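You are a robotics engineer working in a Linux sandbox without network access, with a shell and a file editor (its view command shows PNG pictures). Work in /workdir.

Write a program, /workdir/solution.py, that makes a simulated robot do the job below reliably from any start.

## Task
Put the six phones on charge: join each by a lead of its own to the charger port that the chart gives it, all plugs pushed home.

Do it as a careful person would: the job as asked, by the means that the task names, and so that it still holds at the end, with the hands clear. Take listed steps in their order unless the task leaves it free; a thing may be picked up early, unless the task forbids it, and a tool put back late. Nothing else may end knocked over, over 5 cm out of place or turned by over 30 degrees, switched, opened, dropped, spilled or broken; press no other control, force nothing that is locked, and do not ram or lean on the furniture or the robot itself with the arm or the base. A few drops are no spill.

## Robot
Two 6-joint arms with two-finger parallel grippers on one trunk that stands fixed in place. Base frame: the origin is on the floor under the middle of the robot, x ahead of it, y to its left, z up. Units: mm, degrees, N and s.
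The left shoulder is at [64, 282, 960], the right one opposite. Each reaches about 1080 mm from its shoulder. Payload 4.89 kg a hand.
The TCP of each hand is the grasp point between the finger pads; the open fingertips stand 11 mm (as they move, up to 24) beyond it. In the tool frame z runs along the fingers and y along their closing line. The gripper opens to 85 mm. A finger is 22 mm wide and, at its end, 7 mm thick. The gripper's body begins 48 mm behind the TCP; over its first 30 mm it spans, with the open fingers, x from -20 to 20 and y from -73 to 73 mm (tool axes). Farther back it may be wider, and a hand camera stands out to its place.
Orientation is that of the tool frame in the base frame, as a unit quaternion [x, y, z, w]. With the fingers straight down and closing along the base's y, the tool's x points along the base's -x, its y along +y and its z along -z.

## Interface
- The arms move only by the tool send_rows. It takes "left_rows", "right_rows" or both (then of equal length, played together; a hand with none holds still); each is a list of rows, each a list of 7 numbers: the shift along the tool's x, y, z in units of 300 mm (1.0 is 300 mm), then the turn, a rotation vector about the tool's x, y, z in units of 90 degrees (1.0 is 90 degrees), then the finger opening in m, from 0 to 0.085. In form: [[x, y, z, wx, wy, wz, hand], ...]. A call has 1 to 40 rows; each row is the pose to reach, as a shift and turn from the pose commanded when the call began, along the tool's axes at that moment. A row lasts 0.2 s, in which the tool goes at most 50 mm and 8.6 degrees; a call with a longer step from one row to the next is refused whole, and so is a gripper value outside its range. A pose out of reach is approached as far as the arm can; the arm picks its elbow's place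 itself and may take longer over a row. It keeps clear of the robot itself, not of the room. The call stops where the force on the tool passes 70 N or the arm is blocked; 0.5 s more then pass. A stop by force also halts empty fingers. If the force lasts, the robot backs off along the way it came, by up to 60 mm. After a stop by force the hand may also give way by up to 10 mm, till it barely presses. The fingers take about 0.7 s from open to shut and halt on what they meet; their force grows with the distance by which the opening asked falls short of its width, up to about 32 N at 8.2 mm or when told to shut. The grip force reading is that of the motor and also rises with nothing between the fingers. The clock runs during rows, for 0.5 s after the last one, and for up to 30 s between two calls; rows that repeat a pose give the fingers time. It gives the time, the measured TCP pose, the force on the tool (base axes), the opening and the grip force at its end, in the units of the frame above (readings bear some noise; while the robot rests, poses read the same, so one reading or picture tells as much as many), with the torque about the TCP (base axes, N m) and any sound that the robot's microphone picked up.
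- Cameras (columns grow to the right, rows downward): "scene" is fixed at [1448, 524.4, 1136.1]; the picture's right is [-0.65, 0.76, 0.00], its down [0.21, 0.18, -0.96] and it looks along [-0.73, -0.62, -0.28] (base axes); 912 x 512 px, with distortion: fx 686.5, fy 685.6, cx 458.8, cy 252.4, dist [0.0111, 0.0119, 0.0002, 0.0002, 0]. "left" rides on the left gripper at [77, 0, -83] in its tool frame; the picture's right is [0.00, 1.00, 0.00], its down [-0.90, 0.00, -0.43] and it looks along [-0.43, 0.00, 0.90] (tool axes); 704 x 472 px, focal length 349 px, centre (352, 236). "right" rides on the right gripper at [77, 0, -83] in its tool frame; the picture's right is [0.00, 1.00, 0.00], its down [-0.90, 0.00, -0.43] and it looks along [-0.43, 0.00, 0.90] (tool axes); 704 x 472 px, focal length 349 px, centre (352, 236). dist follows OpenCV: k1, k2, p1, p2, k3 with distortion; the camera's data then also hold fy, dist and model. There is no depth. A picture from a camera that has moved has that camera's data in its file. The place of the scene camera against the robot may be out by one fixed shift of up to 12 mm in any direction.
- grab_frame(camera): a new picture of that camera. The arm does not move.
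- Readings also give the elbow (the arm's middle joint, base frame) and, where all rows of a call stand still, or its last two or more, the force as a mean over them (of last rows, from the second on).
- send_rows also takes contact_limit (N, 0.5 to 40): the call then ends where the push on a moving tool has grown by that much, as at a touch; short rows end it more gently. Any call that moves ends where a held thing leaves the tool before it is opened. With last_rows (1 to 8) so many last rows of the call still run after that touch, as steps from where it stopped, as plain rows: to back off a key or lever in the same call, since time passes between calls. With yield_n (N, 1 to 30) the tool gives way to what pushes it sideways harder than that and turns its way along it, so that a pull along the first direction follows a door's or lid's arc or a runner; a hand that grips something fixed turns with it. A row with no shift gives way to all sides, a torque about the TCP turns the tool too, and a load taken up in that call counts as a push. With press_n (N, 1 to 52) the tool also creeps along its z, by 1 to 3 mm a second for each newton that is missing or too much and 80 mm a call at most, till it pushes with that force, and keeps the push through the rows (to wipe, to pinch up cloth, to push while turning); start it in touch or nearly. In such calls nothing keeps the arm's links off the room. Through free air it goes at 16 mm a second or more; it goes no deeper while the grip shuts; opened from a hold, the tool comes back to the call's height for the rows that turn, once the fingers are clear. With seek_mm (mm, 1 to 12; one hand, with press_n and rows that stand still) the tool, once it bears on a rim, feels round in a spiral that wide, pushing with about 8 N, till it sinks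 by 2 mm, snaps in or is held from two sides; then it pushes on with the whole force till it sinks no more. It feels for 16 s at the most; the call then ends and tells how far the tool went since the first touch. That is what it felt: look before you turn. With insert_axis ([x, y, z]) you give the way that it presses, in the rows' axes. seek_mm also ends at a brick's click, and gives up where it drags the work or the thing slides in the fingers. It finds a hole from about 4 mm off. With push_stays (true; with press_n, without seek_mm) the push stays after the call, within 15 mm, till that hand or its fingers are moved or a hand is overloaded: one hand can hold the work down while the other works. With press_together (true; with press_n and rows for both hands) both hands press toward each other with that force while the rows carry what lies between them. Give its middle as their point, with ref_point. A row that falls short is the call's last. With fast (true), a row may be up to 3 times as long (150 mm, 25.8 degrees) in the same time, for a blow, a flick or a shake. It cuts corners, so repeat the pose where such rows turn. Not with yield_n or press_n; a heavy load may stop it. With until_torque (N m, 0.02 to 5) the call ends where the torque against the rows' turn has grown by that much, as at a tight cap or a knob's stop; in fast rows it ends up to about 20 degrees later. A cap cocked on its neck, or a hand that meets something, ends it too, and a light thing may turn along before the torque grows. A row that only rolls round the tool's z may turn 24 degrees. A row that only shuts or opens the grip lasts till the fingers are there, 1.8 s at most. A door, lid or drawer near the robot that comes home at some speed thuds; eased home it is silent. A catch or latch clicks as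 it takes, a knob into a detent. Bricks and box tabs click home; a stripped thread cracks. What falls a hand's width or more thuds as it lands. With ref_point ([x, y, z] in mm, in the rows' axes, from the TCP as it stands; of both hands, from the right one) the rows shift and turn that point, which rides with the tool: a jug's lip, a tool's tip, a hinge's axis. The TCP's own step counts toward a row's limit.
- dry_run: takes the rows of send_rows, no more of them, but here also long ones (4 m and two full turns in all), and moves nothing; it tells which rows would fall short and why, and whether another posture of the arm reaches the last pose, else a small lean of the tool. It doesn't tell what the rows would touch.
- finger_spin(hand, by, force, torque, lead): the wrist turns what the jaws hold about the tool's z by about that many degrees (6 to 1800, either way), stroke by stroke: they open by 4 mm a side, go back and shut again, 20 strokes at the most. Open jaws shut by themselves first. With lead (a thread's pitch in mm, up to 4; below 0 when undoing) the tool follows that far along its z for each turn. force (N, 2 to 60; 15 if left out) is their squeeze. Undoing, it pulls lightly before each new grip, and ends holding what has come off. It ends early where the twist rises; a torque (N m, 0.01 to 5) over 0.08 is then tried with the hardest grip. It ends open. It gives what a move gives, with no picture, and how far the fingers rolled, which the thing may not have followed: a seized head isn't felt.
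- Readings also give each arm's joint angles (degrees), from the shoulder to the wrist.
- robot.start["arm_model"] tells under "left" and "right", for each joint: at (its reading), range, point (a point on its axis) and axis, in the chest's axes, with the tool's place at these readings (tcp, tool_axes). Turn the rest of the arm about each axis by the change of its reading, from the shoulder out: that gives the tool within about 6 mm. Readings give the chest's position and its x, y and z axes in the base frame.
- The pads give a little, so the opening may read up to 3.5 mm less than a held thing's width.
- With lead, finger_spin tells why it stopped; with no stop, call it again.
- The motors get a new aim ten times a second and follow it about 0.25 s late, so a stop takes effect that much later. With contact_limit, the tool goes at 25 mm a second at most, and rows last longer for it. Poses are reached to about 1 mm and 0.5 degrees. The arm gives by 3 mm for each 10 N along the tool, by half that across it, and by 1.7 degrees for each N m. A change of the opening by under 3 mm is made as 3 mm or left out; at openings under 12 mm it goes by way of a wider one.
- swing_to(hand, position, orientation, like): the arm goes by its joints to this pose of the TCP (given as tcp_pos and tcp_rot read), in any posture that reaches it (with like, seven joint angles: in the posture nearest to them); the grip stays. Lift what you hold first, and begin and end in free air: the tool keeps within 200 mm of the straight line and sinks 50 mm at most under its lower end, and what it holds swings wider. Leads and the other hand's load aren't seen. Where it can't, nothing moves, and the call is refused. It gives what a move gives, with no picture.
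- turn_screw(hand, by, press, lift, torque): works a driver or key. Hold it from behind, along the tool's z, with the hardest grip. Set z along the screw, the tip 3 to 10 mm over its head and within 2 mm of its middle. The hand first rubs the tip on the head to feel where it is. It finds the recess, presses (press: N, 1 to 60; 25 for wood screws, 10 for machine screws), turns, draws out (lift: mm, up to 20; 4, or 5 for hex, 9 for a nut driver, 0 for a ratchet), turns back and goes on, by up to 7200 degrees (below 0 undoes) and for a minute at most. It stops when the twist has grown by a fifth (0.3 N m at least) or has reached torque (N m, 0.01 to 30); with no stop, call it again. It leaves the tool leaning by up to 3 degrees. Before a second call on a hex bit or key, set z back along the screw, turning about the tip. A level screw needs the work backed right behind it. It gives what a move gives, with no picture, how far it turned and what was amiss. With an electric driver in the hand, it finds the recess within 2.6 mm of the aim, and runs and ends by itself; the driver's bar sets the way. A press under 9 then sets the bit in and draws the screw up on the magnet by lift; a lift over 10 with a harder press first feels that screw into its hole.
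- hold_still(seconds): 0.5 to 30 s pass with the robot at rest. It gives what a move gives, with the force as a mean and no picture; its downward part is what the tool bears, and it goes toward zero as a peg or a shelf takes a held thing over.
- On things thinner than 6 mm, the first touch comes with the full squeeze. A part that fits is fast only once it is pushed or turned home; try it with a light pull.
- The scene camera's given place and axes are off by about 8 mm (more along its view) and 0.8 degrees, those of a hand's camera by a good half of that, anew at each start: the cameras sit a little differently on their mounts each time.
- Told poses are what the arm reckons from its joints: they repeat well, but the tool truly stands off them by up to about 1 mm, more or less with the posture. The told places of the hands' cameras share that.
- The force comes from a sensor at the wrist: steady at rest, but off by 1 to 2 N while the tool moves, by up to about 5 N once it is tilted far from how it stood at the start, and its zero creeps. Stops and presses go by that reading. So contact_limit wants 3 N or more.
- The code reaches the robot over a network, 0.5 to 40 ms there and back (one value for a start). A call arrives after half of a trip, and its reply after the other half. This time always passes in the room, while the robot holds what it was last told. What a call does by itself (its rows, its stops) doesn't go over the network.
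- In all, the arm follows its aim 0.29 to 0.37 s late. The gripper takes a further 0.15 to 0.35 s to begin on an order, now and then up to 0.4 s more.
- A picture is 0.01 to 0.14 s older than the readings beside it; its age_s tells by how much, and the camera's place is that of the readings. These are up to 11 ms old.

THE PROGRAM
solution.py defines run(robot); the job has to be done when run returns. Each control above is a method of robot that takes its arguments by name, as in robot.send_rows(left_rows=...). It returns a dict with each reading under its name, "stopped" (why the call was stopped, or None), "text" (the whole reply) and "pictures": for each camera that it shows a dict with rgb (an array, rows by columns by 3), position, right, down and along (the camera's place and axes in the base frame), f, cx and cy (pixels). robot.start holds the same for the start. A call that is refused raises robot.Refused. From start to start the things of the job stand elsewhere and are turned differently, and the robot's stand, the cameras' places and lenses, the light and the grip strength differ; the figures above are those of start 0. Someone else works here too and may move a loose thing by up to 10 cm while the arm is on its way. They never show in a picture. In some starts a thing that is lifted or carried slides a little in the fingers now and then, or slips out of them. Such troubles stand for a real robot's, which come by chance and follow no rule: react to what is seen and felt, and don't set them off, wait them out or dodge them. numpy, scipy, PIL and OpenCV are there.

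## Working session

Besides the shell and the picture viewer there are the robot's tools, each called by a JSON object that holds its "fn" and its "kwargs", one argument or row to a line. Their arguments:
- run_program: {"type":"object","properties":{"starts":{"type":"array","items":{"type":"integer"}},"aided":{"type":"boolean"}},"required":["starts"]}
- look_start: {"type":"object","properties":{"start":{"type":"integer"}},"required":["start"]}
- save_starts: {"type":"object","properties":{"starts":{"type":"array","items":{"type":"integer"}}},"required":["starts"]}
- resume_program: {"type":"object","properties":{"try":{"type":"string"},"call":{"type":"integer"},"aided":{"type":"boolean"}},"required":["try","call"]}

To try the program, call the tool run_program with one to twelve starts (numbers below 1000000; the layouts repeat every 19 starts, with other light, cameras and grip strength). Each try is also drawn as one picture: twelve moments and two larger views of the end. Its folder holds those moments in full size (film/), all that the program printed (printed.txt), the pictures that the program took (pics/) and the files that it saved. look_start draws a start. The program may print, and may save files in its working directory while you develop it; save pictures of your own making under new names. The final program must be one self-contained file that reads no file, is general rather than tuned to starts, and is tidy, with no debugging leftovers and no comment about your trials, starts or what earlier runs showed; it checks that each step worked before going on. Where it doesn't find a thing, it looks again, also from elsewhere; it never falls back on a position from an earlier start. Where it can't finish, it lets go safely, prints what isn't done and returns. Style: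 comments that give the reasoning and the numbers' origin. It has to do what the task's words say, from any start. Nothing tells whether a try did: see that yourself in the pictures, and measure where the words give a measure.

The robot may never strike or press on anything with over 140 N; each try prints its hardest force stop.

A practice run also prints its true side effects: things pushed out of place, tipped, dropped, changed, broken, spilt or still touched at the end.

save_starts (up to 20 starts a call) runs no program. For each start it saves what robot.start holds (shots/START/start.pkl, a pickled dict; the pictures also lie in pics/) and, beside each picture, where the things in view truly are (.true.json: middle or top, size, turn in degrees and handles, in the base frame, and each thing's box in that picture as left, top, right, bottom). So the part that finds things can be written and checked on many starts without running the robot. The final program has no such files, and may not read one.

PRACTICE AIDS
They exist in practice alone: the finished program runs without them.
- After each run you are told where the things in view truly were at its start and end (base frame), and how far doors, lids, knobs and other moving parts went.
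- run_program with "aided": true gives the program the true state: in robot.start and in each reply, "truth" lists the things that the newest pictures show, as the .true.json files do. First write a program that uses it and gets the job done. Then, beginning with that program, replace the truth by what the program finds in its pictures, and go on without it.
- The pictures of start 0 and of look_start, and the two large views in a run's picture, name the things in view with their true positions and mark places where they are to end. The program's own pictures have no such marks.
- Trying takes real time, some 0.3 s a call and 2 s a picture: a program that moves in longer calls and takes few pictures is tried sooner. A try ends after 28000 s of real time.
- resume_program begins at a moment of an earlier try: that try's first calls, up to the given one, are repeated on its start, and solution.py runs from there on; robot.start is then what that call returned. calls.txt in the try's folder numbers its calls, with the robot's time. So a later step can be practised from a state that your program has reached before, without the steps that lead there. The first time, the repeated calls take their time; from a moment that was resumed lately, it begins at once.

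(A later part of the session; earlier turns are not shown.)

View /workdir/runs/044_start322/film.png

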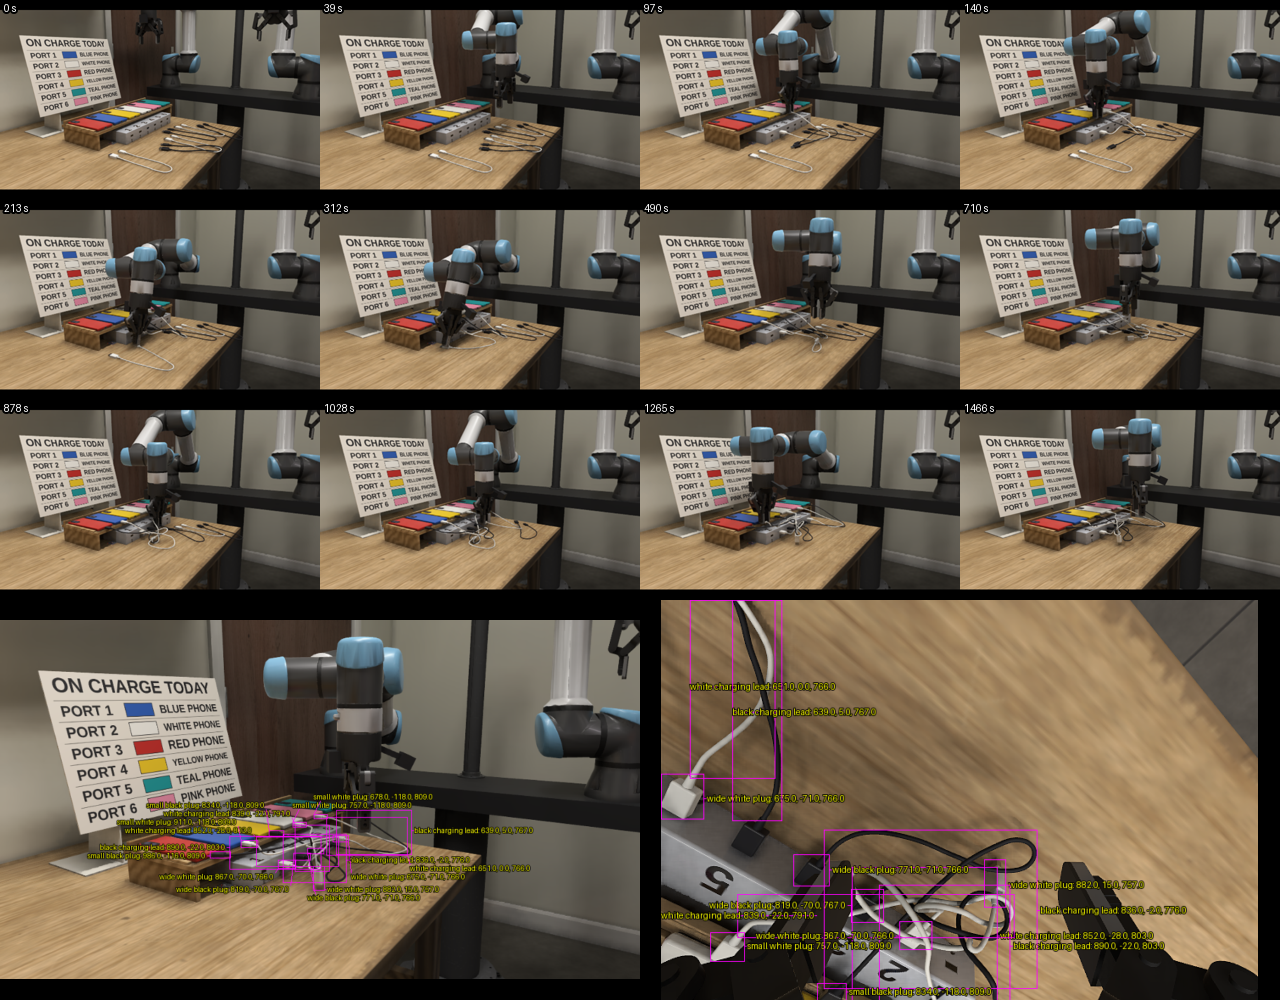

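```bash
cd /workdir; cat dev/p.py | head -30; python dev/p.py 044_start322 149 157 168 183 198 215; grep -n "truth" runs/044_start322/log.txt | sed -n 7,30p | cut -c1-160
```

```text
"""montage by call number: p.py RUN n n .. [RUN n ..] [-c -s --crop -g]"""
import sys,glob,re,argparse; sys.path.insert(0,'/workdir/dev')
def pic(run,call):
    run='/workdir/runs/'+run
    grabs=[int(l.split()[1]) for l in open(run+'/log.txt') if l.startswith('  picture')]
    files=sorted(glob.glob(run+'/pics/*_right.png'),key=lambda f:int(f.split('/')[-1].split('_')[0]))
    return files[len(files)-len(grabs)+grabs.index(call)]
if __name__=='__main__':
    from mont import mont
    a=argparse.ArgumentParser();a.add_argument('items',nargs='+');a.add_argument('-c',type=int,default=3);a.add_argument('-s',type=float,default=.6);a.add_argument('--crop',type=int,nargs=4);a.add_argument('-g',type=float,default=1);a=a.parse_args()
    files=[]
    for i in a.items:
        if i.isdigit(): files.append(pic(run,int(i)))
        elif i.endswith('.png'): files.append(i)
        else: run=i
    mont(files,'/workdir/tmp/m.png',a.c,a.s,a.crop,a.g)
228:   truth small white plug [-1.  -0.1  0.1] 72.0 tilt 0
265:   truth wide white plug [ 0.  -0.8  0.6] 112.0 tilt 0
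285:   truth wide white plug [-0.2 -1.9  0.6] 124.0 tilt 0
311:   truth wide white plug [ 0.1 -0.7  0.6] 120.0 tilt 0
337:   truth wide white plug [ 0.2 -1.   0.6] 117.0 tilt 0
375:   truth wide white plug [-2.9 -4.8 -2.2] 268.0 tilt -10
396:   truth wide white plug [-1.7 -2.8 -2.7] 268.0 tilt -10
429:   truth wide white plug [-1.6 -3.3 -3.3] 272.0 tilt -10
482:   truth wide white plug [-3.2 -0.9  4.6] 249.0 tilt 0
503:   truth wide white plug [3.9 0.3 4.6] 249.0 tilt 0
518:   truth wide white plug [-3.6 -0.9  4.1] 249.0 tilt 0
572:   truth wide white plug [-2.4  0.8  3.6] 225.0 tilt 1
593:   truth wide white plug [-2.3 -0.5  3.1] 225.0 tilt 1
689:   truth wide white plug [-2.4 -3.9 -3.6] 28.0 tilt 12
709:   truth wide black plug [-0.3  0.1  0.6] 98.0 tilt 0
746:   truth small black plug [-0.4 -0.5  0.1] 106.0 tilt 0
783:   truth wide white plug [-0.2 -0.1  0.6] 85.0 tilt 0
820:   truth small white plug [ 0.  -0.3  0.1] 87.0 tilt 0
```

View /workdir/tmp/m.png

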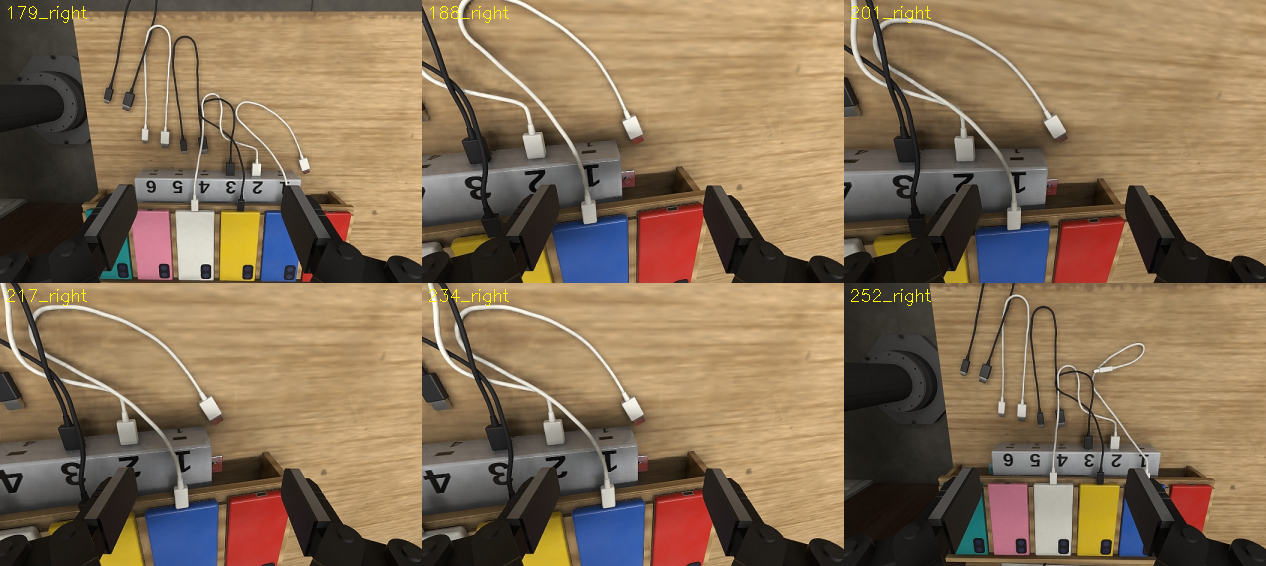

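```bash
cd /workdir; sed -n '262,362p' runs/044_start322/log.txt | grep -v "gap 8[45]\.\|picture\|  single\|overlay" | cut -c1-200
```

```text
close ww(963,-62,112 q0.70)
   truth wide white plug [ 0.  -0.8  0.6] 112.0 tilt 0
shift ww(963,-62,112 q0.70) to ww(920,-31,105 q0.70)
slide ww(963,-62,112 q0.70) [-43.1  31.2] -7 near 0 hand 0 -30 18
  way 0 0 0.00 of 0.00
    r 6 aim [951.6 -59.8 808.1] at [951.9 -60.  808.7] F [0.2 0.7 0.3] gap 0.0 t 307.6  
    r 11 aim [962.3 -61.3 774.8] at [962.4 -61.5 774.7] F [0.5 0.7 0.3] gap 0.0 t 310.4  
    r 4 aim [962.3 -61.3 766.8] at [962.3 -61.4 772.1] F [ 0.5 -0.1  1.3] gap 0.0 t 311.9 stopped in row 4 (right hand): the force on the tool changed by as muc 
  pressed -1.8785001714945337
    r 37 aim [918.1 -27.8 776. ] at [918.  -27.2 775.2] F [ 0.3 -0.2 -0.3] gap 0.0 t 319.9  
    r 5 aim [901.3 -27.3 856.2] at [900.9 -27.8 856.5] F [ 0.3 -0.4 -1.2] gap 0.0 t 323.9  
-- state 162
overview [ww(958,-49,126 q0.65), ww(696,-12,84 q0.81), sw(659,-7,83 q0.79), wb(768,-24,98 q0.66), sb(731,-28,95 q0.74), wb(634,58,67 q0.75), sb(599,67,69 q0.73)]
===== ww(958,-49,126 q0.65) for port 1
close ww(956,-48,125 q0.76)
   truth wide white plug [-0.2 -1.9  0.6] 124.0 tilt 0
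shift ww(956,-48,125 q0.76) to ww(915,-31,105 q0.76)
slide ww(956,-48,125 q0.76) [-40.4  17.6] -19 near 0 hand 0 -15 15
  way 0 0 0.00 of 0.00
    r 6 aim [947.2 -51.2 808.7] at [946.9 -50.6 808.4] F [0.5 0.6 0.1] gap 0.0 t 337.5  
    r 10 aim [955.7 -48.1 774.9] at [955.1 -48.1 774.3] F [0.1 0.4 0.4] gap 0.0 t 340.2  
    r 4 aim [955.7 -48.1 766.9] at [955.2 -48.  772.3] F [-0.2  0.2  1.4] gap 0.0 t 341.6 stopped in row 4 (right hand): the force on the tool changed by as muc 
  pressed -1.7561109535636887
    r 33 aim [914.4 -28.8 776. ] at [915.  -29.  774.9] F [ 0.2  0.3 -0.6] gap 0.0 t 348.8  
    r 5 aim [902.2 -29.  856.2] at [902.2 -29.2 857. ] F [ 0.4  0.3 -1.2] gap 0.0 t 352.8  
-- state 173
overview [ww(952,-55,119 q0.70), ww(697,-12,85 q0.76), sw(659,-6,83 q0.79), wb(768,-23,98 q0.68), sb(731,-27,95 q0.72), wb(634,59,67 q0.71), sb(599,68,69 q0.74)]
===== ww(952,-55,119 q0.70) for port 1
close ww(951,-54,120 q0.73)
   truth wide white plug [ 0.1 -0.7  0.6] 120.0 tilt 0
shift ww(951,-54,120 q0.73) to ww(910,-31,105 q0.73)
slide ww(951,-54,120 q0.73) [-40.5  23.5] -15 near 0 hand 0 -15 12
  way 0 0 0.00 of 0.00
    r 6 aim [945.1 -55.6 809.1] at [945.4 -55.9 809.7] F [1.  0.7 0.2] gap 0.0 t 373.0  
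    r 11 aim [952.1 -53.7 774.9] at [952.3 -53.9 775.1] F [0.4 0.9 0.5] gap 0.0 t 375.9  
    r 5 aim [952.1 -53.7 766.9] at [952.3 -54.  772.3] F [0.  1.1 0.8] gap 0.0 t 377.4 stopped in row 5 (right hand): the force on the tool changed by as muc 
  pressed -1.7639483049415048
    r 33 aim [909.4 -28.3 776. ] at [908.9 -28.  775.8] F [ 0.5  0.7 -0.5] gap 0.0 t 384.7  
    r 5 aim [895.8 -28.1 856.2] at [896.5 -27.9 856.3] F [ 0.   0.2 -0.6] gap 0.0 t 388.6  
-- state 188
overview [ww(948,-55,118 q0.71), ww(697,-12,85 q0.75), sw(659,-6,83 q0.77), wb(768,-23,98 q0.69), sb(731,-28,94 q0.72), wb(634,59,67 q0.70), sb(598,68,69 q0.75)]
===== ww(948,-55,118 q0.71) for port 1
close ww(947,-55,117 q0.71)
   truth wide white plug [ 0.2 -1.   0.6] 117.0 tilt 0
  way 0 4 0.13 of 0.06
take ww(947,-55,117 q0.71) -20 5 8
    r 6 aim [936.7 -54.2 811.4] at [937.  -53.2 811.5] F [ 0.3  0.1 -0.3] gap 0.0 t 408.7  
    r 10 aim [941.1 -50.5 776.9] at [941.  -51.2 776.7] F [1.1 0.1 0. ] gap 0.0 t 411.4  
    r 1 aim [941.1 -50.7 776.8] at [941.  -51.2 776.6] F [ 1.5  0.2 -0.1] gap 32.9 t 412.8  
    r 4 aim [941.1 -50.5 768.9] at [940.7 -50.2 769.1] F [0.4 0.6 0.3] gap 32.9 t 414.3  
    r 3 aim [943.  -54.1 768.9] at [943.3 -54.  768.4] F [-0.2  0.8 -0.2] gap 32.9 t 415.6  
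    r 1 aim [943.1 -54.1 767.3] at [943.2 -54.2 767.3] F [0.1 0.6 0.1] gap 32.9 t 416.4  
    r 1 aim [943.1 -54.1 767.3] at [943.8 -53.8 768. ] F [2.5 1.  1.2] gap 17.0 t 417.7  
hold [-15.6  -0.   23.5] 17.0
    r 2 aim [939.7 -45.8 770. ] at [943.  -50.7 769.1] F [3.2 3.8 0.2] gap 16.3 t 418.8 stopped in row 2 (right hand): the force on the tool changed by as muc 
    r 5 aim [931.  -50.7 856.2] at [942.9 -50.9 774.4] F [2.9 3.7 0.9] gap 16.3 t 420.2 stopped in row 3 (right hand): the force on the tool changed by as muc 
    r 5 aim [931.4 -50.9 856.2] at [943.3 -50.7 782.8] F [3.1 4.2 1.4] gap 16.3 t 421.5 stopped in row 3 (right hand): the force on the tool changed by as muc 
TROUBLE the wide plug is caught under something, or has slipped
put down ww(815,83,90 q0.71)
    r 5 aim [933.3 -50.7 856.2] at [933.4 -52.1 855.8] F [ 0.6 -0.3  0.3] gap 16.3 t 423.2  
    r 11 aim [814.8  84.2 788.1] at [814.2  84.4 787.9] F [-0.4 -0.2  0.4] gap 16.3 t 426.0  
    r 7 aim [814.8  84.2 767.1] at [814.8  84.4 774. ] F [ 0.1  0.1 -0.3] gap 16.3 t 428.0 stopped in row 7 (right hand): the force on the tool changed by as muc 
    r 1 aim [814.8  84.4 774. ] at [814.8  84.4 774. ] F [ 0.8 -0.1 -0.5] gap 25.2 t 429.2  
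    r 5 aim [814.8  84.4 856.2] at [814.1  84.  856.7] F [-0.1 -0.6 -0.9] gap 25.2 t 430.9  
-- state 213
```

```bash
cd /workdir; python dev/p.py 044_start322 234 232 288 286 340 338 -c 3 -s 0.65; for f in $(grep -l "caught under" runs/0[34]*/log.txt); do echo $f; grep -B4 "caught under" $f | cut -c1-130; done | head -90
```

```text
runs/034_start46/log.txt
    r 5 aim [789.7  23.2 764.3] at [790.1  23.4 764. ] F [-0.6 -0.1 -0.6] gap 19.9 t 86.0  
    r 1 aim [789.8  23.2 764.2] at [789.9  23.4 764.2] F [15.2 -1.1  1.8] gap 12.7 t 87.5  
hold [-14.2  -0.   21.6] 12.7
    r 6 aim [789.9  23.4 855.9] at [789.9  23.4 764.3] F [26.9  0.4  4.9] gap 12.7 t 88.2 stopped in row 1 (right hand): the held 
TROUBLE the small plug is caught under something, or has slipped
--
    r 5 aim [788.3 168.4 765.7] at [788.1 168.1 765.6] F [0.1 0.2 0.7] gap 24.9 t 1209.8  
    r 1 aim [788.3 168.3 765.7] at [788.1 168.5 766.7] F [0.9 0.6 2.4] gap 12.0 t 1211.5 stopped in row 1 (right hand): the held t
hold [-16.5  -0.   21.6] 12.0
    r 5 aim [773.4 168.5 855.9] at [788.6 168.4 769.9] F [-0.2  0.5  0.3] gap 12.0 t 1212.7 stopped in row 3 (right hand): the for
TROUBLE the small plug is caught under something, or has slipped
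runs/035_start111/log.txt
    r 5 aim [935.4 -47.  767.4] at [935.2 -47.  767.7] F [0.8 0.2 0.6] gap 32.8 t 417.9  
    r 1 aim [935.3 -47.  767.5] at [935.6 -46.2 769.1] F [ 0.5 -0.3  2.8] gap 16.5 t 419.3  
hold [-10.5  -0.   33.6] 16.5
    r 5 aim [905.6 -46.2 855.9] at [919.5 -47.1 818.3] F [ 0.6 -0.5 -0.4] gap 0.0 t 422.0 stopped in row 4 (right hand): the held 
TROUBLE the wide plug is caught under something, or has slipped
--
    r 5 aim [934.8 -55.5 766.4] at [935.2 -55.9 766.7] F [-0.9  0.4  1.1] gap 28.8 t 659.9  
    r 1 aim [934.9 -55.6 766.5] at [935.2 -55.9 767.1] F [-1.1  1.1  2.1] gap 16.5 t 661.4  
hold [-14.9  -0.   22.9] 16.5
    r 6 aim [926.8 -55.9 855.9] at [926.3 -55.4 856.1] F [-0.4  0.7  0.4] gap 0.0 t 665.9 stopped in row 6 (right hand): the held 
TROUBLE the wide plug is caught under something, or has slipped
--
    r 5 aim [621.1  -0.2 764.3] at [621.4  -0.6 764.1] F [-0.4  0.   0.7] gap 24.0 t 1227.5  
    r 1 aim [621.2  -0.3 764.2] at [621.2   0.6 764. ] F [-0.7 -0.1  0.6] gap 16.1 t 1228.8  
hold [-14.7  -0.   20.9] 16.1
    r 5 aim [620.9   0.6 855.9] at [620.7   0.4 856.1] F [-0.8  0.   0.4] gap 0.0 t 1233.0 stopped in row 5 (right hand): the held
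TROUBLE the wide plug is caught under something, or has slipped
runs/035_start46/log.txt
    r 1 aim [790.4  23.3 764.3] at [790.5  23.4 764.2] F [ 0.  -0.2 -0.1] gap 12.0 t 89.5  
hold [-14.1  -0.   21.6] 12.0
    r 5 aim [790.5  23.4 855.9] at [790.3  23.4 764.5] F [-0.4  0.1  0.2] gap 12.7 t 90.3 stopped in row 1 (right hand): the force
    r 5 aim [790.3  23.4 855.9] at [790.2  23.5 811.6] F [-0.5  0.4 -0.4] gap 11.6 t 93.2 stopped in row 4 (right hand): the force
TROUBLE the small plug is caught under something, or has slipped
runs/035_start91/log.txt
    r 5 aim [954.4 -60.3 765.5] at [954.3 -60.1 765.2] F [ 0.4 -0.8 -0.2] gap 24.0 t 374.9  
    r 1 aim [954.4 -60.2 765.4] at [954.2 -60.1 765.3] F [ 0.2 -0.7  0.1] gap 16.1 t 376.2  
hold [-17.6   0.   19.1] 16.1
    r 5 aim [943.4 -60.1 855.1] at [952.  -59.4 794.7] F [ 0.7  1.4 -0.4] gap 16.1 t 378.3 stopped in row 4 (right hand): the forc
TROUBLE the wide plug is caught under something, or has slipped
runs/037_start202/log.txt
    r 1 aim [940.2 -55.6 768.3] at [942.5 -55.2 769.2] F [8.4 2.1 1.7] gap 17.5 t 350.5  
hold [-17.3  -0.   22.5] 17.5
    r 5 aim [934.2 -55.2 856.7] at [943.4 -55.4 776.7] F [ 5.3 -0.3  1.1] gap 16.3 t 351.9 stopped in row 3 (right hand): the forc
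    r 5 aim [936.  -55.4 856.7] at [943.6 -55.7 785.2] F [6.4 0.5 0.5] gap 16.3 t 353.3 stopped in row 3 (right hand): the force o
TROUBLE the wide plug is caught under something, or has slipped
runs/044_start322/log.txt
hold [-15.6  -0.   23.5] 17.0
    r 2 aim [939.7 -45.8 770. ] at [943.  -50.7 769.1] F [3.2 3.8 0.2] gap 16.3 t 418.8 stopped in row 2 (right hand): the force o
    r 5 aim [931.  -50.7 856.2] at [942.9 -50.9 774.4] F [2.9 3.7 0.9] gap 16.3 t 420.2 stopped in row 3 (right hand): the force o
    r 5 aim [931.4 -50.9 856.2] at [943.3 -50.7 782.8] F [3.1 4.2 1.4] gap 16.3 t 421.5 stopped in row 3 (right hand): the force o
TROUBLE the wide plug is caught under something, or has slipped
```

View /workdir/tmp/m.png

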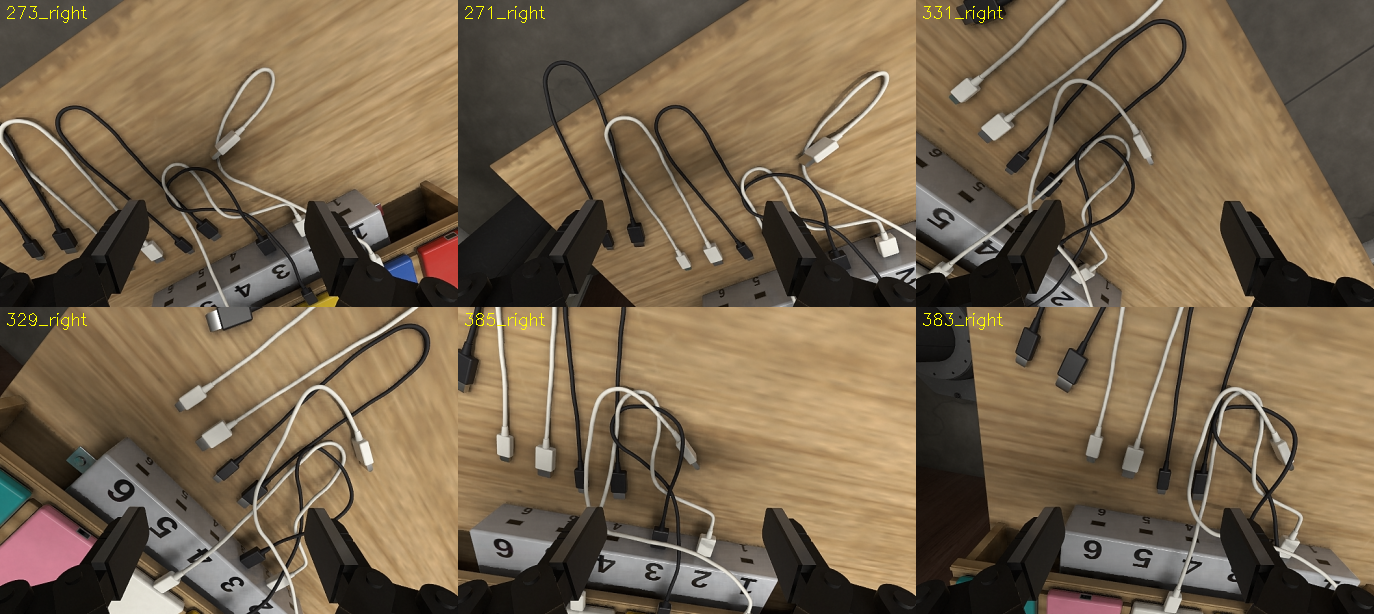

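```bash
cd /workdir; ls -d runs/03[4-9]_* runs/04[0134]_* | wc -l; for r in runs/03[4-9]_* runs/04[0134]_*; do [ -f $r/log.txt ] || continue; n=$(grep -c "^put down\|^hang" $r/log.txt); [ $n -gt 0 ] && { echo "== $r $(cat $r/printed.txt | tail -1 | cut -c1-80)"; python dev/s.py ${r#runs/} | grep -A1 "put down\|hang" | cut -c1-250 | head -14; }; done
```

```text
57
== runs/034_start26 Not done: [] troubles 3 []
S228[230] HEARD: pop'] ins[238] [ 0.6 1. -2.3] 81.0 103 t3.0 t1.9 t2.8 t2.4 t2.7 t1.5 t2.9 r3.1 r3.3 r4.4 r5.7 r10.0 r9.3 r8.5 r9.6[266] failed [ 1.9 10.2 -4.3] 49.0 110 ins side20 TROUBLE the fingers are 6.5 mm apart with the small plug put down sb(
S275[277] sb(812,-7,47 q0.70)>phone6[279][281] q0.72 z745.3 t11.1 take0,0,0 e0/-12 TROUBLE something lies beside the small plug
== runs/034_start46 Not done: ['port 1', 'port 4', 'port 5', 'port 6', 'phone 1 in the rack', 'phone
S40[42] sw(790,19,90 q0.71)>phone3[44][46] q0.72 other 0.70 take0,0,0 e6/-12 STOP:and): the held thing left the tool; the comma TROUBLE the small plug is caught under something, or has slipped put down sw(804,13,90 q0.72)
S58[60] sw(806,12,92 q0.75)>phone3[62][64] q0.73 other 0.67 take0,0,0 e6/-4 ins[74] [ 0.5 -3.5 7. ] 91.0 78 t-2.2 t-2.3 t-2.3 t-2.3 t-2.3 t-2.4 t-2.3 t-2.3 t-2.2 t-2.1[103] failed [ 0.3 -2.6 7.3] 90.0 77[107] before level [ 0.6 -2.9 7.2] 90.0 78 leve
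--
S570[572] sb(787,169,329 q0.65)>phone6[574][576] q0.65 other 0.60 take10,10,0 e0/-8 STOP:and): the held thing left the tool; the comma TROUBLE the small plug is caught under something, or has slipped put down sb(769,108,19 q0.65)
S589[592] sb(767,107,18 q0.63)>phone6[594][596] q0.64 take0,5,0 e-12/4 ins[609] [-0.1 1.7 0.6] 90.0 87 t8.2 OK [ 0.5 -1. -0.1]
== runs/035_start111 Not done: ['port 5', 'phone 1 in the rack'] troubles 6 []
S413[415] wb(792,26,89 q0.71)>port4[417][419] q0.69 take0,0,0 e-6/-24 ins side-43[429] [0.1 6.7 0.9] 90.0 90 t11.3 t6.7 t10.3 r11.4 r11.6 r11.7 r11.5 r11.3 r10.6 r8.4 r11.3[445] failed [0.2 6.8 0.4] 90.0 89 TROUBLE the wide plug has slid back between
S452[454] wb(787,-0,101 q0.76)>port4[456][458] q0.72 z745.5 t11.6 take0,0,0 e0/-16[467] before level [ 0.6 -0.6 1.1] 90.0 89 level -10 0 0 0.8 ins side-43[472] [-0.3 -0.5 0.5] 90.0 90 t8.8 OK [ 0.1 0.2 -0.1]
== runs/035_start131 Not done: ['port 1', 'port 5', 'port 6', 'phone 1 in the rack', 'phone 2 in the 
S189[191][193][195] sw(946,42,177 q0.74)>phone5 evict phone 4 in the rack HEARD: pop'] put down sw(850,-17,90 q1.00)
S204[206][208][210] sw(871,-40,114 q0.67)>phone6[212][214] q0.73 z743.6 t4.8 shift sw(871,-40,114>(900,-27,105 sl8,45,6 e18/0
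--
S242[244][246][248] sw(944,42,176 q0.75)>phone5 evict phone 4 in the rack HEARD: pop'] put down sw(850,-12,90 q1.00)
S257[259][261][263] sw(873,-25,106 q0.74)>phone6[265][267] q0.79 z744.5 t9.3 take0,0,0 e6/4[277] before level [-0. -1.1 1.1] 90.0 93 level 40 0 0 1.0 ins[282] [ 0. -1.1 0.6] 90.0 90 t6.3 OK [-0.4 0.4 -0.2]
S286[288][290][292] sw(940,42,175 q0.75)>phone5 evict phone 4 in the rack HEARD: pop'] put down sw(850,-12,90 q1.00)
S302[304][306][308] sw(865,-17,93 q0.72)>phone6[310][312] q0.75 z745.6 t15.5 other 0.69 take0,0,0 e6/8[322] before level [ 0.3 -2.9 1.8] 90.0 90 level 40 0 0 1.1 ins[327] [-0.5 -2.8 0.9] 90.0 90 t4.3 OK [-0.6 2.5 -0.1]
S331[333][335][337] sw(939,42,175 q0.74)>phone5 evict phone 4 in the rack HEARD: pop'] put down sw(850,-12,90 q1.00)
S346[348][350][352] sw(855,-16,80 q0.70)>phone6[354][356] q0.76 z758.4 t7.9 other 0.71 take0,0,0[364] before level [-0.6 -0.6 0.8] 90.0 92 level 40 0 0 1.0 ins[369] [ 0.3 -0. 0.6] 90.0 90 t6.4 OK [-0.6 0.1 -0.3]
S373[375][377][379] sw(935,43,173 q0.75)>phone5 evict phone 4 in the rack HEARD: pop'] put down sw(850,-12,90 q1.00)
S389[391][393][395] sw(861,-12,87 q0.73)>phone6[397][399] q0.75 z746.4 t19.5 other 0.70 take-5,0,4 e6/4[409] before level [ 0.3 -0.2 0.7] 90.0 91 level 40 0 0 1.2 ins[414] [ 0. -0.5 0.4] 90.0 90 t6.3 OK [-0.3 0.6 -0.3]
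S418[420][422][424] sw(932,43,173 q0.74)>phone5 evict phone 4 in the rack HEARD: pop'] put down sw(850,-12,90 q1.00)
S434[436][438][440] sw(865,-17,91 q0.72)>phone6[442][444] q0.75 z745.9 t16.8 other 0.69 take0,0,0 e6/4[454] before level [ 0.2 -1.1 1.2] 90.0 90 level 40 0 0 1.1 ins[459] [-0.1 -0.3 0.2] 90.0 91 t6.1 OK [-0.7 0.4 -0.2]
S463[465][467][469] sw(927,44,172 q0.74)>phone5 evict phone 4 in the rack HEARD: pop'] put down sw(850,-12,90 q1.00)
== runs/035_start31 Not done: ['port 4', 'port 5', 'port 6', 'phone 1 in the rack', 'phone 2 in the 
S246[248] ww(939,-43,119 q0.75)>port1[250][252] q0.71 take10,-10,6 e-6/0 TROUBLE the right hand was held up at [884. -98. 830.] put down ww(889,-17,105 q0.71)
S264[266] ww(896,-22,107 q0.77)>port1[268][270] q0.77 take0,10,2 e0/-4 ins[280] [ 0.7 -1.7 1.9] 91.0 90 t7.8 OK [-0.6 1.2 0.4]
S284[286] HEARD: pop'] ins[294] [ 0.4 -0.7 2.3] 88.0 93 t0.6 t0.5 t0.6 t0.6 t0.5 t0.7 t0.7 t0.4 t0.5 t0.7[323] failed [-0. 0.3 1.2] 91.0 90 ins side20 TROUBLE the fingers are 6.4 mm apart with the small plug put down sb(819,-17,90 q1.00)
S332[334][336][338] ?sb(819,-17,90 q1.00)>phone6[340][342] q0.51 z751.1 t30.9 lying sb(831,-11,84 q0.34) other 0.45 take0,0,0 e6/-12 TROUBLE the fingers closed to 2.0 mm on the small plug
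== runs/035_start46 Not done: ['port 4', 'port 5', 'port 6', 'phone 1 in the rack', 'phone 2 in the 
S40[42] sw(790,19,89 q0.71)>phone3[44][46] q0.73 other 0.71 take0,0,0 e6/-12 TROUBLE the small plug is caught under something, or has slipped put down sw(804,13,89 q0.73) STOP:and): the held thing left the tool; the comma
S59[61] sw(807,12,90 q0.76)>phone3[63][65] q0.73 other 0.67 take0,0,0 e6/0 ins[74] [ 0.3 -0. 1.1] 90.0 89 t6.5 OK [ 0.4 0.2 -0.5]
== runs/035_start71 Not done: [] troubles 1 []
S221[223] ww(944,-49,121 q0.73)>port1[225][227] q0.72 take5,-20,6 e-6/0 TROUBLE the right hand was held up at [884. -98. 834.] put down ww(895,-18,105 q0.72)
S239[241] ww(919,-54,101 q0.68)>port1[243][245] q0.74 shift ww(918,-54,100>(885,-7,100 sl0,0,6 e-30/0
== runs/035_start91 Not done: ['port 4', 'port 5', 'port 6', 'phone 1 in the rack', 'phone 2 in the 
S173[175][177][179] ww(957,-62,66 q0.64)>port1[181][183] q0.70 take0,15,0 TROUBLE the wide plug is caught under something, or has slipped put down ww(913,-41,63 q0.70)
S194[196] ww(916,-36,50 q0.63)>port1[198][200] q0.74 z751.5 t-9.5 take0,15,2 e-18/0[208] before level [ 0.6 1.2 -1.9] 91.0 93 level 85 15 10 -0.2 ins[213] [0.2 0.7 1.9] 90.0 90 t10.9 OK [ 0.7 -2. 0.2]
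== runs/036_start7 
S41[43] sw(828,-11,87 q0.81)>phone3[45][47] q0.79 e6/0 take0,0,0 ins[56] [0.4 0.6 1.3] 90.0 90 t6.6 OK [ 0.4 -0.1 -0.4] evict port 2 HEARD: pop'] put down ww(854,-2,90 q1.00) HEARD: pop'] HANG small [ 793.6 41.5 1209.4][81][82] fact high [992. 55. 74
== runs/037_start193 Not done: [] troubles 13 []
S143[145][147][149] ww(883,-9,95 q0.58)>port1[151][153] q0.60 lying ww(883,-10,95 q0.61) other 0.51 e6/16 take0,10,0[163] level 120 10 10 0.8 ins[168] t8.1 t9.4 r11.3 r12.7 r11.3 r10.2 r8.8 r11.4[179] TROUBLE the wide plug has slid back between the f
S185[187] sw(875,-32,97 q0.65)>phone5[189][191] q0.69 shift sw(875,-32,97>(881,-17,97 shift ww(881,18,95>(861,38,95[193][195] q0.32 z746.2 t-10.8 lying ww(867,11,93 q0.27) other 0.41 TROUBLE the wide plug is not where it was seen
--
S258[260][262][264] ?ww(889,18,151 q0.57)>port1 HEARD: pop'] hang [815.9 72.6 744. ] [ 805.4 17.3 1194.6] True ins[277] [-0.3 1.2 0. ] 90.0 90 t6.6 OK [-1.5 -0.1 0. ]
S281[283] ?ww(816,73,160 q0.57)>port1[285][287] q0.22 z746.2 t10.6 lying ww(823,73,174 q-0.13) other 0.28 TROUBLE the wide plug is not where it was seen
--
S310[312] ?ww(816,73,160 q0.57)>port1 HEARD: pop'] hang [806. 92.6 744. ] [ 796.3 37.8 1194.6] True ins[325] [-1.1 0.7 -0. ] 90.0 90 t7.0 OK [-1.1 -0.7 0. ]
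S329[331] ?ww(806,93,160 q0.57)>port1[333][335] q0.47 z745.9 t9.0 lying ww(838,36,158 q0.34) other 0.62 TROUBLE the wide plug is not where it was seen
--
S545[547] ?ww(806,93,160 q0.57)>port1 HEARD: pop'] hang [805.9 72.6 744. ] [ 796.2 17.5 1194.1] True ins[560] [-0.6 0.5 -2.2] 90.0 88 t-0.4 t-0.3 t-0.3 t-0.2 t2.7 r6.6 OK(0, 1) [-0.9 -0.1 1.3]
S577[579] ww(911,3,73 q0.74)>port1[581][583] q0.69 e-6/-16 take0,10,2 TROUBLE a cable holds the fingers off the wide plug
== runs/037_start198 Not done: [] troubles 6 []
S194[196][198][200] sb(899,-6,127 q0.63)>phone6[202][204] q0.67 e0/-20 take0,0,6[213] before level [-0.2 11.5 2.4] 91.0 85 level 40 0 0 1.5 ins[218] [ 0. 10.4 1.3] 90.0 87 t9.7 t9.7 t9.6 t9.6 t9.7 t9.5 t9.8 t9.7 t9.7 t9.6[247] failed [ 0.2 10.4 1.8] 
S254[256][258][260] wb(914,-2,147 q0.75)>port3[262][264] q0.77 e12/28 hemmed shift wb(913,-1,147>(909,14,105 sl0,0,12
== runs/037_start200 Not done: ['phone 4 in the rack'] troubles 17 []
S284[286][288][290] ww(926,-49,108 q0.75)>port1[292][294] q0.77 e-30/12 take-5,10,4[304] before level [ 0.3 -4.4 0.7] 91.0 90 level 90 10 10 1.7 ins[309] [ 0.1 -3.9 -2.1] 90.0 76 t-1.9 t-1.8 t-1.9 t-1.9 t-1.9 t-1.6 t-1.7 t-1.4 t-1.4 t-1.2[338] failed
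S393[395][397][399] ww(904,-39,106 q0.76)>port1[401][403] q0.78 e-12/-4 take0,0,2[412] before level [-0.3 -0.8 1.6] 91.0 80 level 90 0 10 -0.2 ins[417] [ 0.4 -1. 0.1] 90.0 85 t4.0 t-0.8 t3.2 r4.1 r8.7 OK(-3, 0) [-0.6 2. -0.6]
S429[431][433][435] HEARD: pop'] ins TROUBLE the fingers are 13.2 mm apart with the small plug put down sb(850,-12,90 q1.00)
S447[449][451][453] ?sb(850,-12,90 q1.00)>phone6[455][457] q0.57 z760.2 t13.7 lying sb(847,-2,78 q0.32) other 0.49 e0/8 take0,0,0 TROUBLE the fingers closed to 0.0 mm on the small plug
--
S509[511][513][515] ?sb(716,110,97 q0.48)>phone6 HEARD: pop'] hang [795.4 102.3 742.9] [ 785.3 47.1 1193. ] True ins[528] [ 0.2 -0.5 0.2] 90.0 93 t9.3 OK [-0.5 -0.3 0. ]
S532[534][536][538] sb(795,91,197 q0.69)>phone6[540][542] q0.73 e-6/-16 take0,0,0 TROUBLE the way to the small plug is barred
S547[549][551][553] sb(794,91,198 q0.67)>phone6[555][557] q0.72 e-6/-16 take0,0,0 ins TROUBLE the fingers are 6.5 mm apart with the small plug put down sb(810,93,149 q0.72)
S571[573][575][577] ?sb(810,93,149 q0.72)>phone6[579][581] q0.51 z745.2 t12.1 lying sb(813,92,176 q0.36) e0/8 take0,-5,6 TROUBLE the fingers closed to 6.7 mm on the small plug
--
S633[635][637][639] ?sb(720,108,216 q0.54)>phone6 HEARD: pop'] hang [625.3 22.4 742.9] [ 614.9 -32.3 1192.8] True ins[652] [ 0.3 -0. -0.1] 90.0 95 t9.2 OK [-0.5 0.1 -0.6]
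S656[658][660][662] ?sb(625,22,40 q0.54)>phone6[664][666] q0.71 z749.7 t38.3 e0/-4 take0,0,0[677] before level [-0.3 0.9 -0.3] 90.0 98 level 40 0 0 1.1 ins[682] [-0.2 -0.1 0.4] 90.0 91 t7.2 OK [-0.8 -0.3 -0.2]
== runs/037_start202 Not done: [] troubles 3 []
S161[163] ww(944,-57,118 q0.69)>port1[165][167] q0.71 take-20,10,6 TROUBLE the wide plug is caught under something, or has slipped put down ww(909,-38,105 q0.71)
S179[181] ww(920,-46,109 q0.80)>port1[183][185] q0.79 e-24/0 take0,10,4[193] before level [ 0.3 -4.2 0.4] 90.0 90 level 90 10 10 1.1 ins[198] [ 0.4 -4.3 1.8] 90.0 98 t-4.4 t-4.5 t-4.3 t-4.2 t-4.3 t-4.1 t-4.6 t-4.3 t-3.9 t-4.3[227] failed [-0.3 -4.2 2
S282[284] ww(909,-43,105 q0.79)>port1[286][288] q0.79 e-12/16 take0,-5,4[298] before level [ 0.1 -0.6 2.5] 90.0 75 level 90 -5 10 -0.8 ins[303] [ 0.4 -0.6 0.8] 90.0 83 t3.1 t-1.2 t2.7 r3.4 r8.2 OK(-3, 0) [ 0.3 2.4 -0.9]
== runs/037_start205 Not done: ['phone 5 in the rack'] troubles 17 []
S132[134][136][138] ?wb(912,30,114 q0.58 z744.0 t-5.3)>port3 HEARD: pop'] hang [765.9 102.5 742.9] [ 755.5 47.3 1193.1] True ins[149] [-0. 0.1 0.3] 90.0 90 t6.8 OK [-0.3 -0.2 0.1]
S153[155][157][159] wb(750,88,199 q0.70)>port3[161][163] q0.76 e-6/4 take0,0,0 ins side-13[174] [ 0.3 -0.9 1.4] 90.0 89 t8.1 OK [ 0.1 1.1 -0.1]
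--
S248[250][252][254] ww(966,-29,139 q0.75)>port1[256][258] q0.79 take10,-25,4[266] before level [ 0.4 -3.4 5. ] 92.0 55 level 90 -25 10 1.1 ins[271] [ 0.5 -1.1 -3.8] 89.0 57 t5.1 t4.9 t4.7 t4.8 t5.2 t4.6 t4.6 t4.7 t2.6 t3.8 r4.3 r4.5 r4.6 r3.4 r2.2 r4
S374 TROUBLE a small plug has left its hole
== runs/037_start207 Not done: [] troubles 5 []
S301[303][305][307] sw(914,-38,175 q0.63)>phone5 HEARD: pop'] hang [785.2 122.3 742.1] [ 775.7 66.6 1192.1] True ins[320] [0.7 5. 1. ] 90.0 91 t11.3 t5.4 t8.1 r11.2 r12.6 r12.0 r11.6[332] failed [0.3 4.9 1.1] 90.0 90 TROUBLE the wide plug has slid ba
S339[341][343][345] ww(902,-9,65 q0.74)>port1[347][349] q0.75 z746.6 t19.5 take0,0,0[357] before level [ 0.1 -0.6 3.4] 90.0 82 level -135 0 10 -1.0 ins[362] [ 0.5 -0.7 2.4] 90.0 83 t3.5 t-0.3 t2.3 r3.3 r8.9 OK(-3, 0) [-0.3 1.7 -1.1]
== runs/039_start8 Not done: [] troubles 11 []
S441[443][445][447] sb(888,-31,162 q0.64)>phone6 HEARD: pop'] hang [794.7 102.6 742.9] [ 784.3 47.5 1192.8] True ins[460] [-0.3 -0.8 0.9] 90.0 90 t9.1 OK [-0.1 -0.2 0. ]
S464[466][468][470] ?sb(795,103,40 q0.64)>phone6[472][474] q0.53 lying sb(794,109,61 q0.49) other 0.48 e-6/0 take0,0,0 TROUBLE something lies beside the small plug
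--
S607[609][611][613] ww(924,-31,112 q0.71)>port1[615][617] q0.74 e0/12 take0,10,6[628] before level [ 0.6 -12. 0.6] 91.0 91 level 80 10 10 1.5 ins[633] [ -0.4 -10.6 7.5] 90.0 119[634] failed [ -0.4 -10.6 7.5] 90.0 119[638] before level [ 0.1 -9.9 7.9]
S661[663][665][667] ?ww(805,93,90 q0.74)>port1[669][671] q0.60 z752.9 t-16.3 lying ww(801,78,41 q0.50) other 0.66 e0/8 take0,15,0 TROUBLE the fingers closed to 8.0 mm on the wide plug
--
S721[723] ?ww(775,89,60 q0.58)>port1 HEARD: pop'] hang [814.9 12.6 743.4] [ 805.3 -42.2 1193.4] True ins[736] [ 0.2 0.5 -0.1] 90.0 92 t6.8 OK [-1.2 -0.4 -0. ]
S740[742][744][746] ww(805,22,136 q0.64)>port1[748][750] q0.77 z750.2 t6.1 e-18/4 take0,10,0[761] before level [ 0.2 -1.2 -0.3] 269.0 90 level 80 10 10 1.0 ins[766] [-0.4 -0.9 0.1] 270.0 90 t8.8 OK [-0.3 0.1 0.1]
== runs/041_start236 Not done: [] troubles 4 []
S100[102][104][106] sb(900,-6,121 q0.58)>phone6[108][110] q0.56 lying sb(900,-6,122 q0.62) e0/-28 take0,0,6[120] before level [-0.5 12.2 0.7] 90.0 88 level 40 0 0 1.7 ins[125] [ 0.1 12.7 0.4] 90.0 90 t9.5 t9.6 t9.5 t9.6 t9.7 t9.6 t9.5 t9.8 t9.5 t9.7[
S160[162][164][166] ?sb(899,-22,105 q0.62)>phone6[168][170] q0.56 z743.6 t4.8 lying sb(898,-17,139 q0.55) other 0.49 e18/32 take0,-5,4[181] before level [-0.4 -8.3 1.2] 90.0 87 level 40 -5 0 1.9 ins[186] [-0.4 -8.3 2.7] 90.0 100[187] failed [-0.4 -8.
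S214[216][218] socket [ 39.3 -51.2 70. ] 0.59 was [ 39. -48. 70.] 0.52[220] sb(900,-44,111 q0.73)>phone6[222][224] q0.77 e-6/0 take-5,5,0 ins[233] [-0.2 1.6 1. ] 90.0 90 t5.5 OK [0.4 1.4 0.1]
== runs/041_start247 Not done: [] troubles 1 []
S274[276][278][280] ww(946,-64,124 q0.67)>port1 HEARD: pop'] hang [814.1 81.8 743.1] [ 804.1 26.9 1192.8] True ins[293] [0.4 1. 0.8] 90.0 89 t7.0 OK [ 0.1 -0.4 -0.1]
S297[299][301][303] ww(808,90,110 q0.75)>port1[305][307] q0.70 z745.6 t12.0 e12/4 take0,10,0[318] before level [ 1. -0.7 0.4] 270.0 93 level 80 10 10 0.2 ins[323] [ 0.5 -0.8 1.2] 270.0 90 t8.1 OK [-0.3 0.8 0.1]
== runs/043_start315 Not done: ['the plug in port 4 may not be pushed home', 'the plug in phone 4 fro
S558[560][562][564] ?sw(757,-12,90 q1.00)>phone3 HEARD: pop'] hang [795.9 91.6 742.9] [ 802.4 21.8 1127.3] False ins[577] [-0.8 1.1 0.4] 90.0 90 t9.3 OK [-0.4 -0.3 -0.1]
S581[583] sw(775,-11,61 q0.63)>phone3[585][587] q0.54 z749.0 t33.6 lying sw(775,-14,59 q0.18) other 0.46 e-12/4 take-10,0,4 TROUBLE the fingers closed to 0.0 mm on the small plug
== runs/044_start322 Not done: ['port 1 is not joined to phone 5 from the robot'] troubles 19 []
S188[190][192][194] ww(948,-55,118 q0.71)>port1[196][198] q0.71 e0/4 take-20,5,8 TROUBLE the wide plug is caught under something, or has slipped put down ww(815,83,90 q0.71)
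S213[215][217][219] ?ww(815,83,90 q0.71)>port1[221][223] q0.30 z750.6 t-36.6 lying ww(812,84,90 q-0.30) other 0.40 TROUBLE the wide plug is not where it was seen
--
S255[257][259][261] ?ww(845,65,3 q0.57 z752.4 t-16.1)>port1 HEARD: pop'] hang [804.8 92.7 743.4] [ 795.8 38. 1193.3] True ins[274] [-0.2 -0.1 -0.5] 90.0 91 t6.9 OK [-0.9 -0.4 -0.2]
S278[280][282][284] ?ww(805,93,160 q0.57)>port1[286][288] q0.48 lying ww(789,82,170 q0.31) other 0.63 TROUBLE the wide plug is not where it was seen
--
S307[309][311][313] ?ww(805,93,160 q0.57)>port1 HEARD: pop'] hang [845. 32.8 743.4] [ 835.8 -22. 1193.1] True ins[326] [ 0.4 -0.3 0.4] 90.0 90 t6.8 OK [-0.5 -0.3 0.3]
S330[332][334][336] ?ww(845,33,160 q0.57)>port1[338][340] q0.47 z745.1 t8.0 lying ww(826,28,136 q0.29) other 0.59 TROUBLE the wide plug is not where it was seen
--
S570[572][574][576] ?ww(845,33,160 q0.57)>port1 HEARD: pop'] hang [784.9 52.6 743.4] [ 775. -1.8 1193.6] True ins[589] [ 0.3 0.2 -0.2] 90.0 90 t6.8 OK [-1.1 -0.2 0. ]
S593[595][597][599] ?ww(785,53,160 q0.57)>port1[601][603] q-0.30 z757.1 t0.0 lying ww(793,35,160 q-0.30) other -0.30 TROUBLE the wide plug is not where it was seen
--
S626[628][630][632] ?ww(785,53,160 q0.57)>port1 HEARD: pop'] hang [804.9 52.7 743.4] [ 794.4 -2.5 1193.3] True ins[645] [-0.6 -0.1 0.3] 90.0 89 t6.8 OK [-1.2 -0.3 0.3]
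S649[651][653][655] ?ww(805,53,160 q0.57)>port1[657][659] q-0.14 z767.5 t0.0 lying ww(813,35,160 q-0.30) other -0.22 TROUBLE the wide plug is not where it was seen
```

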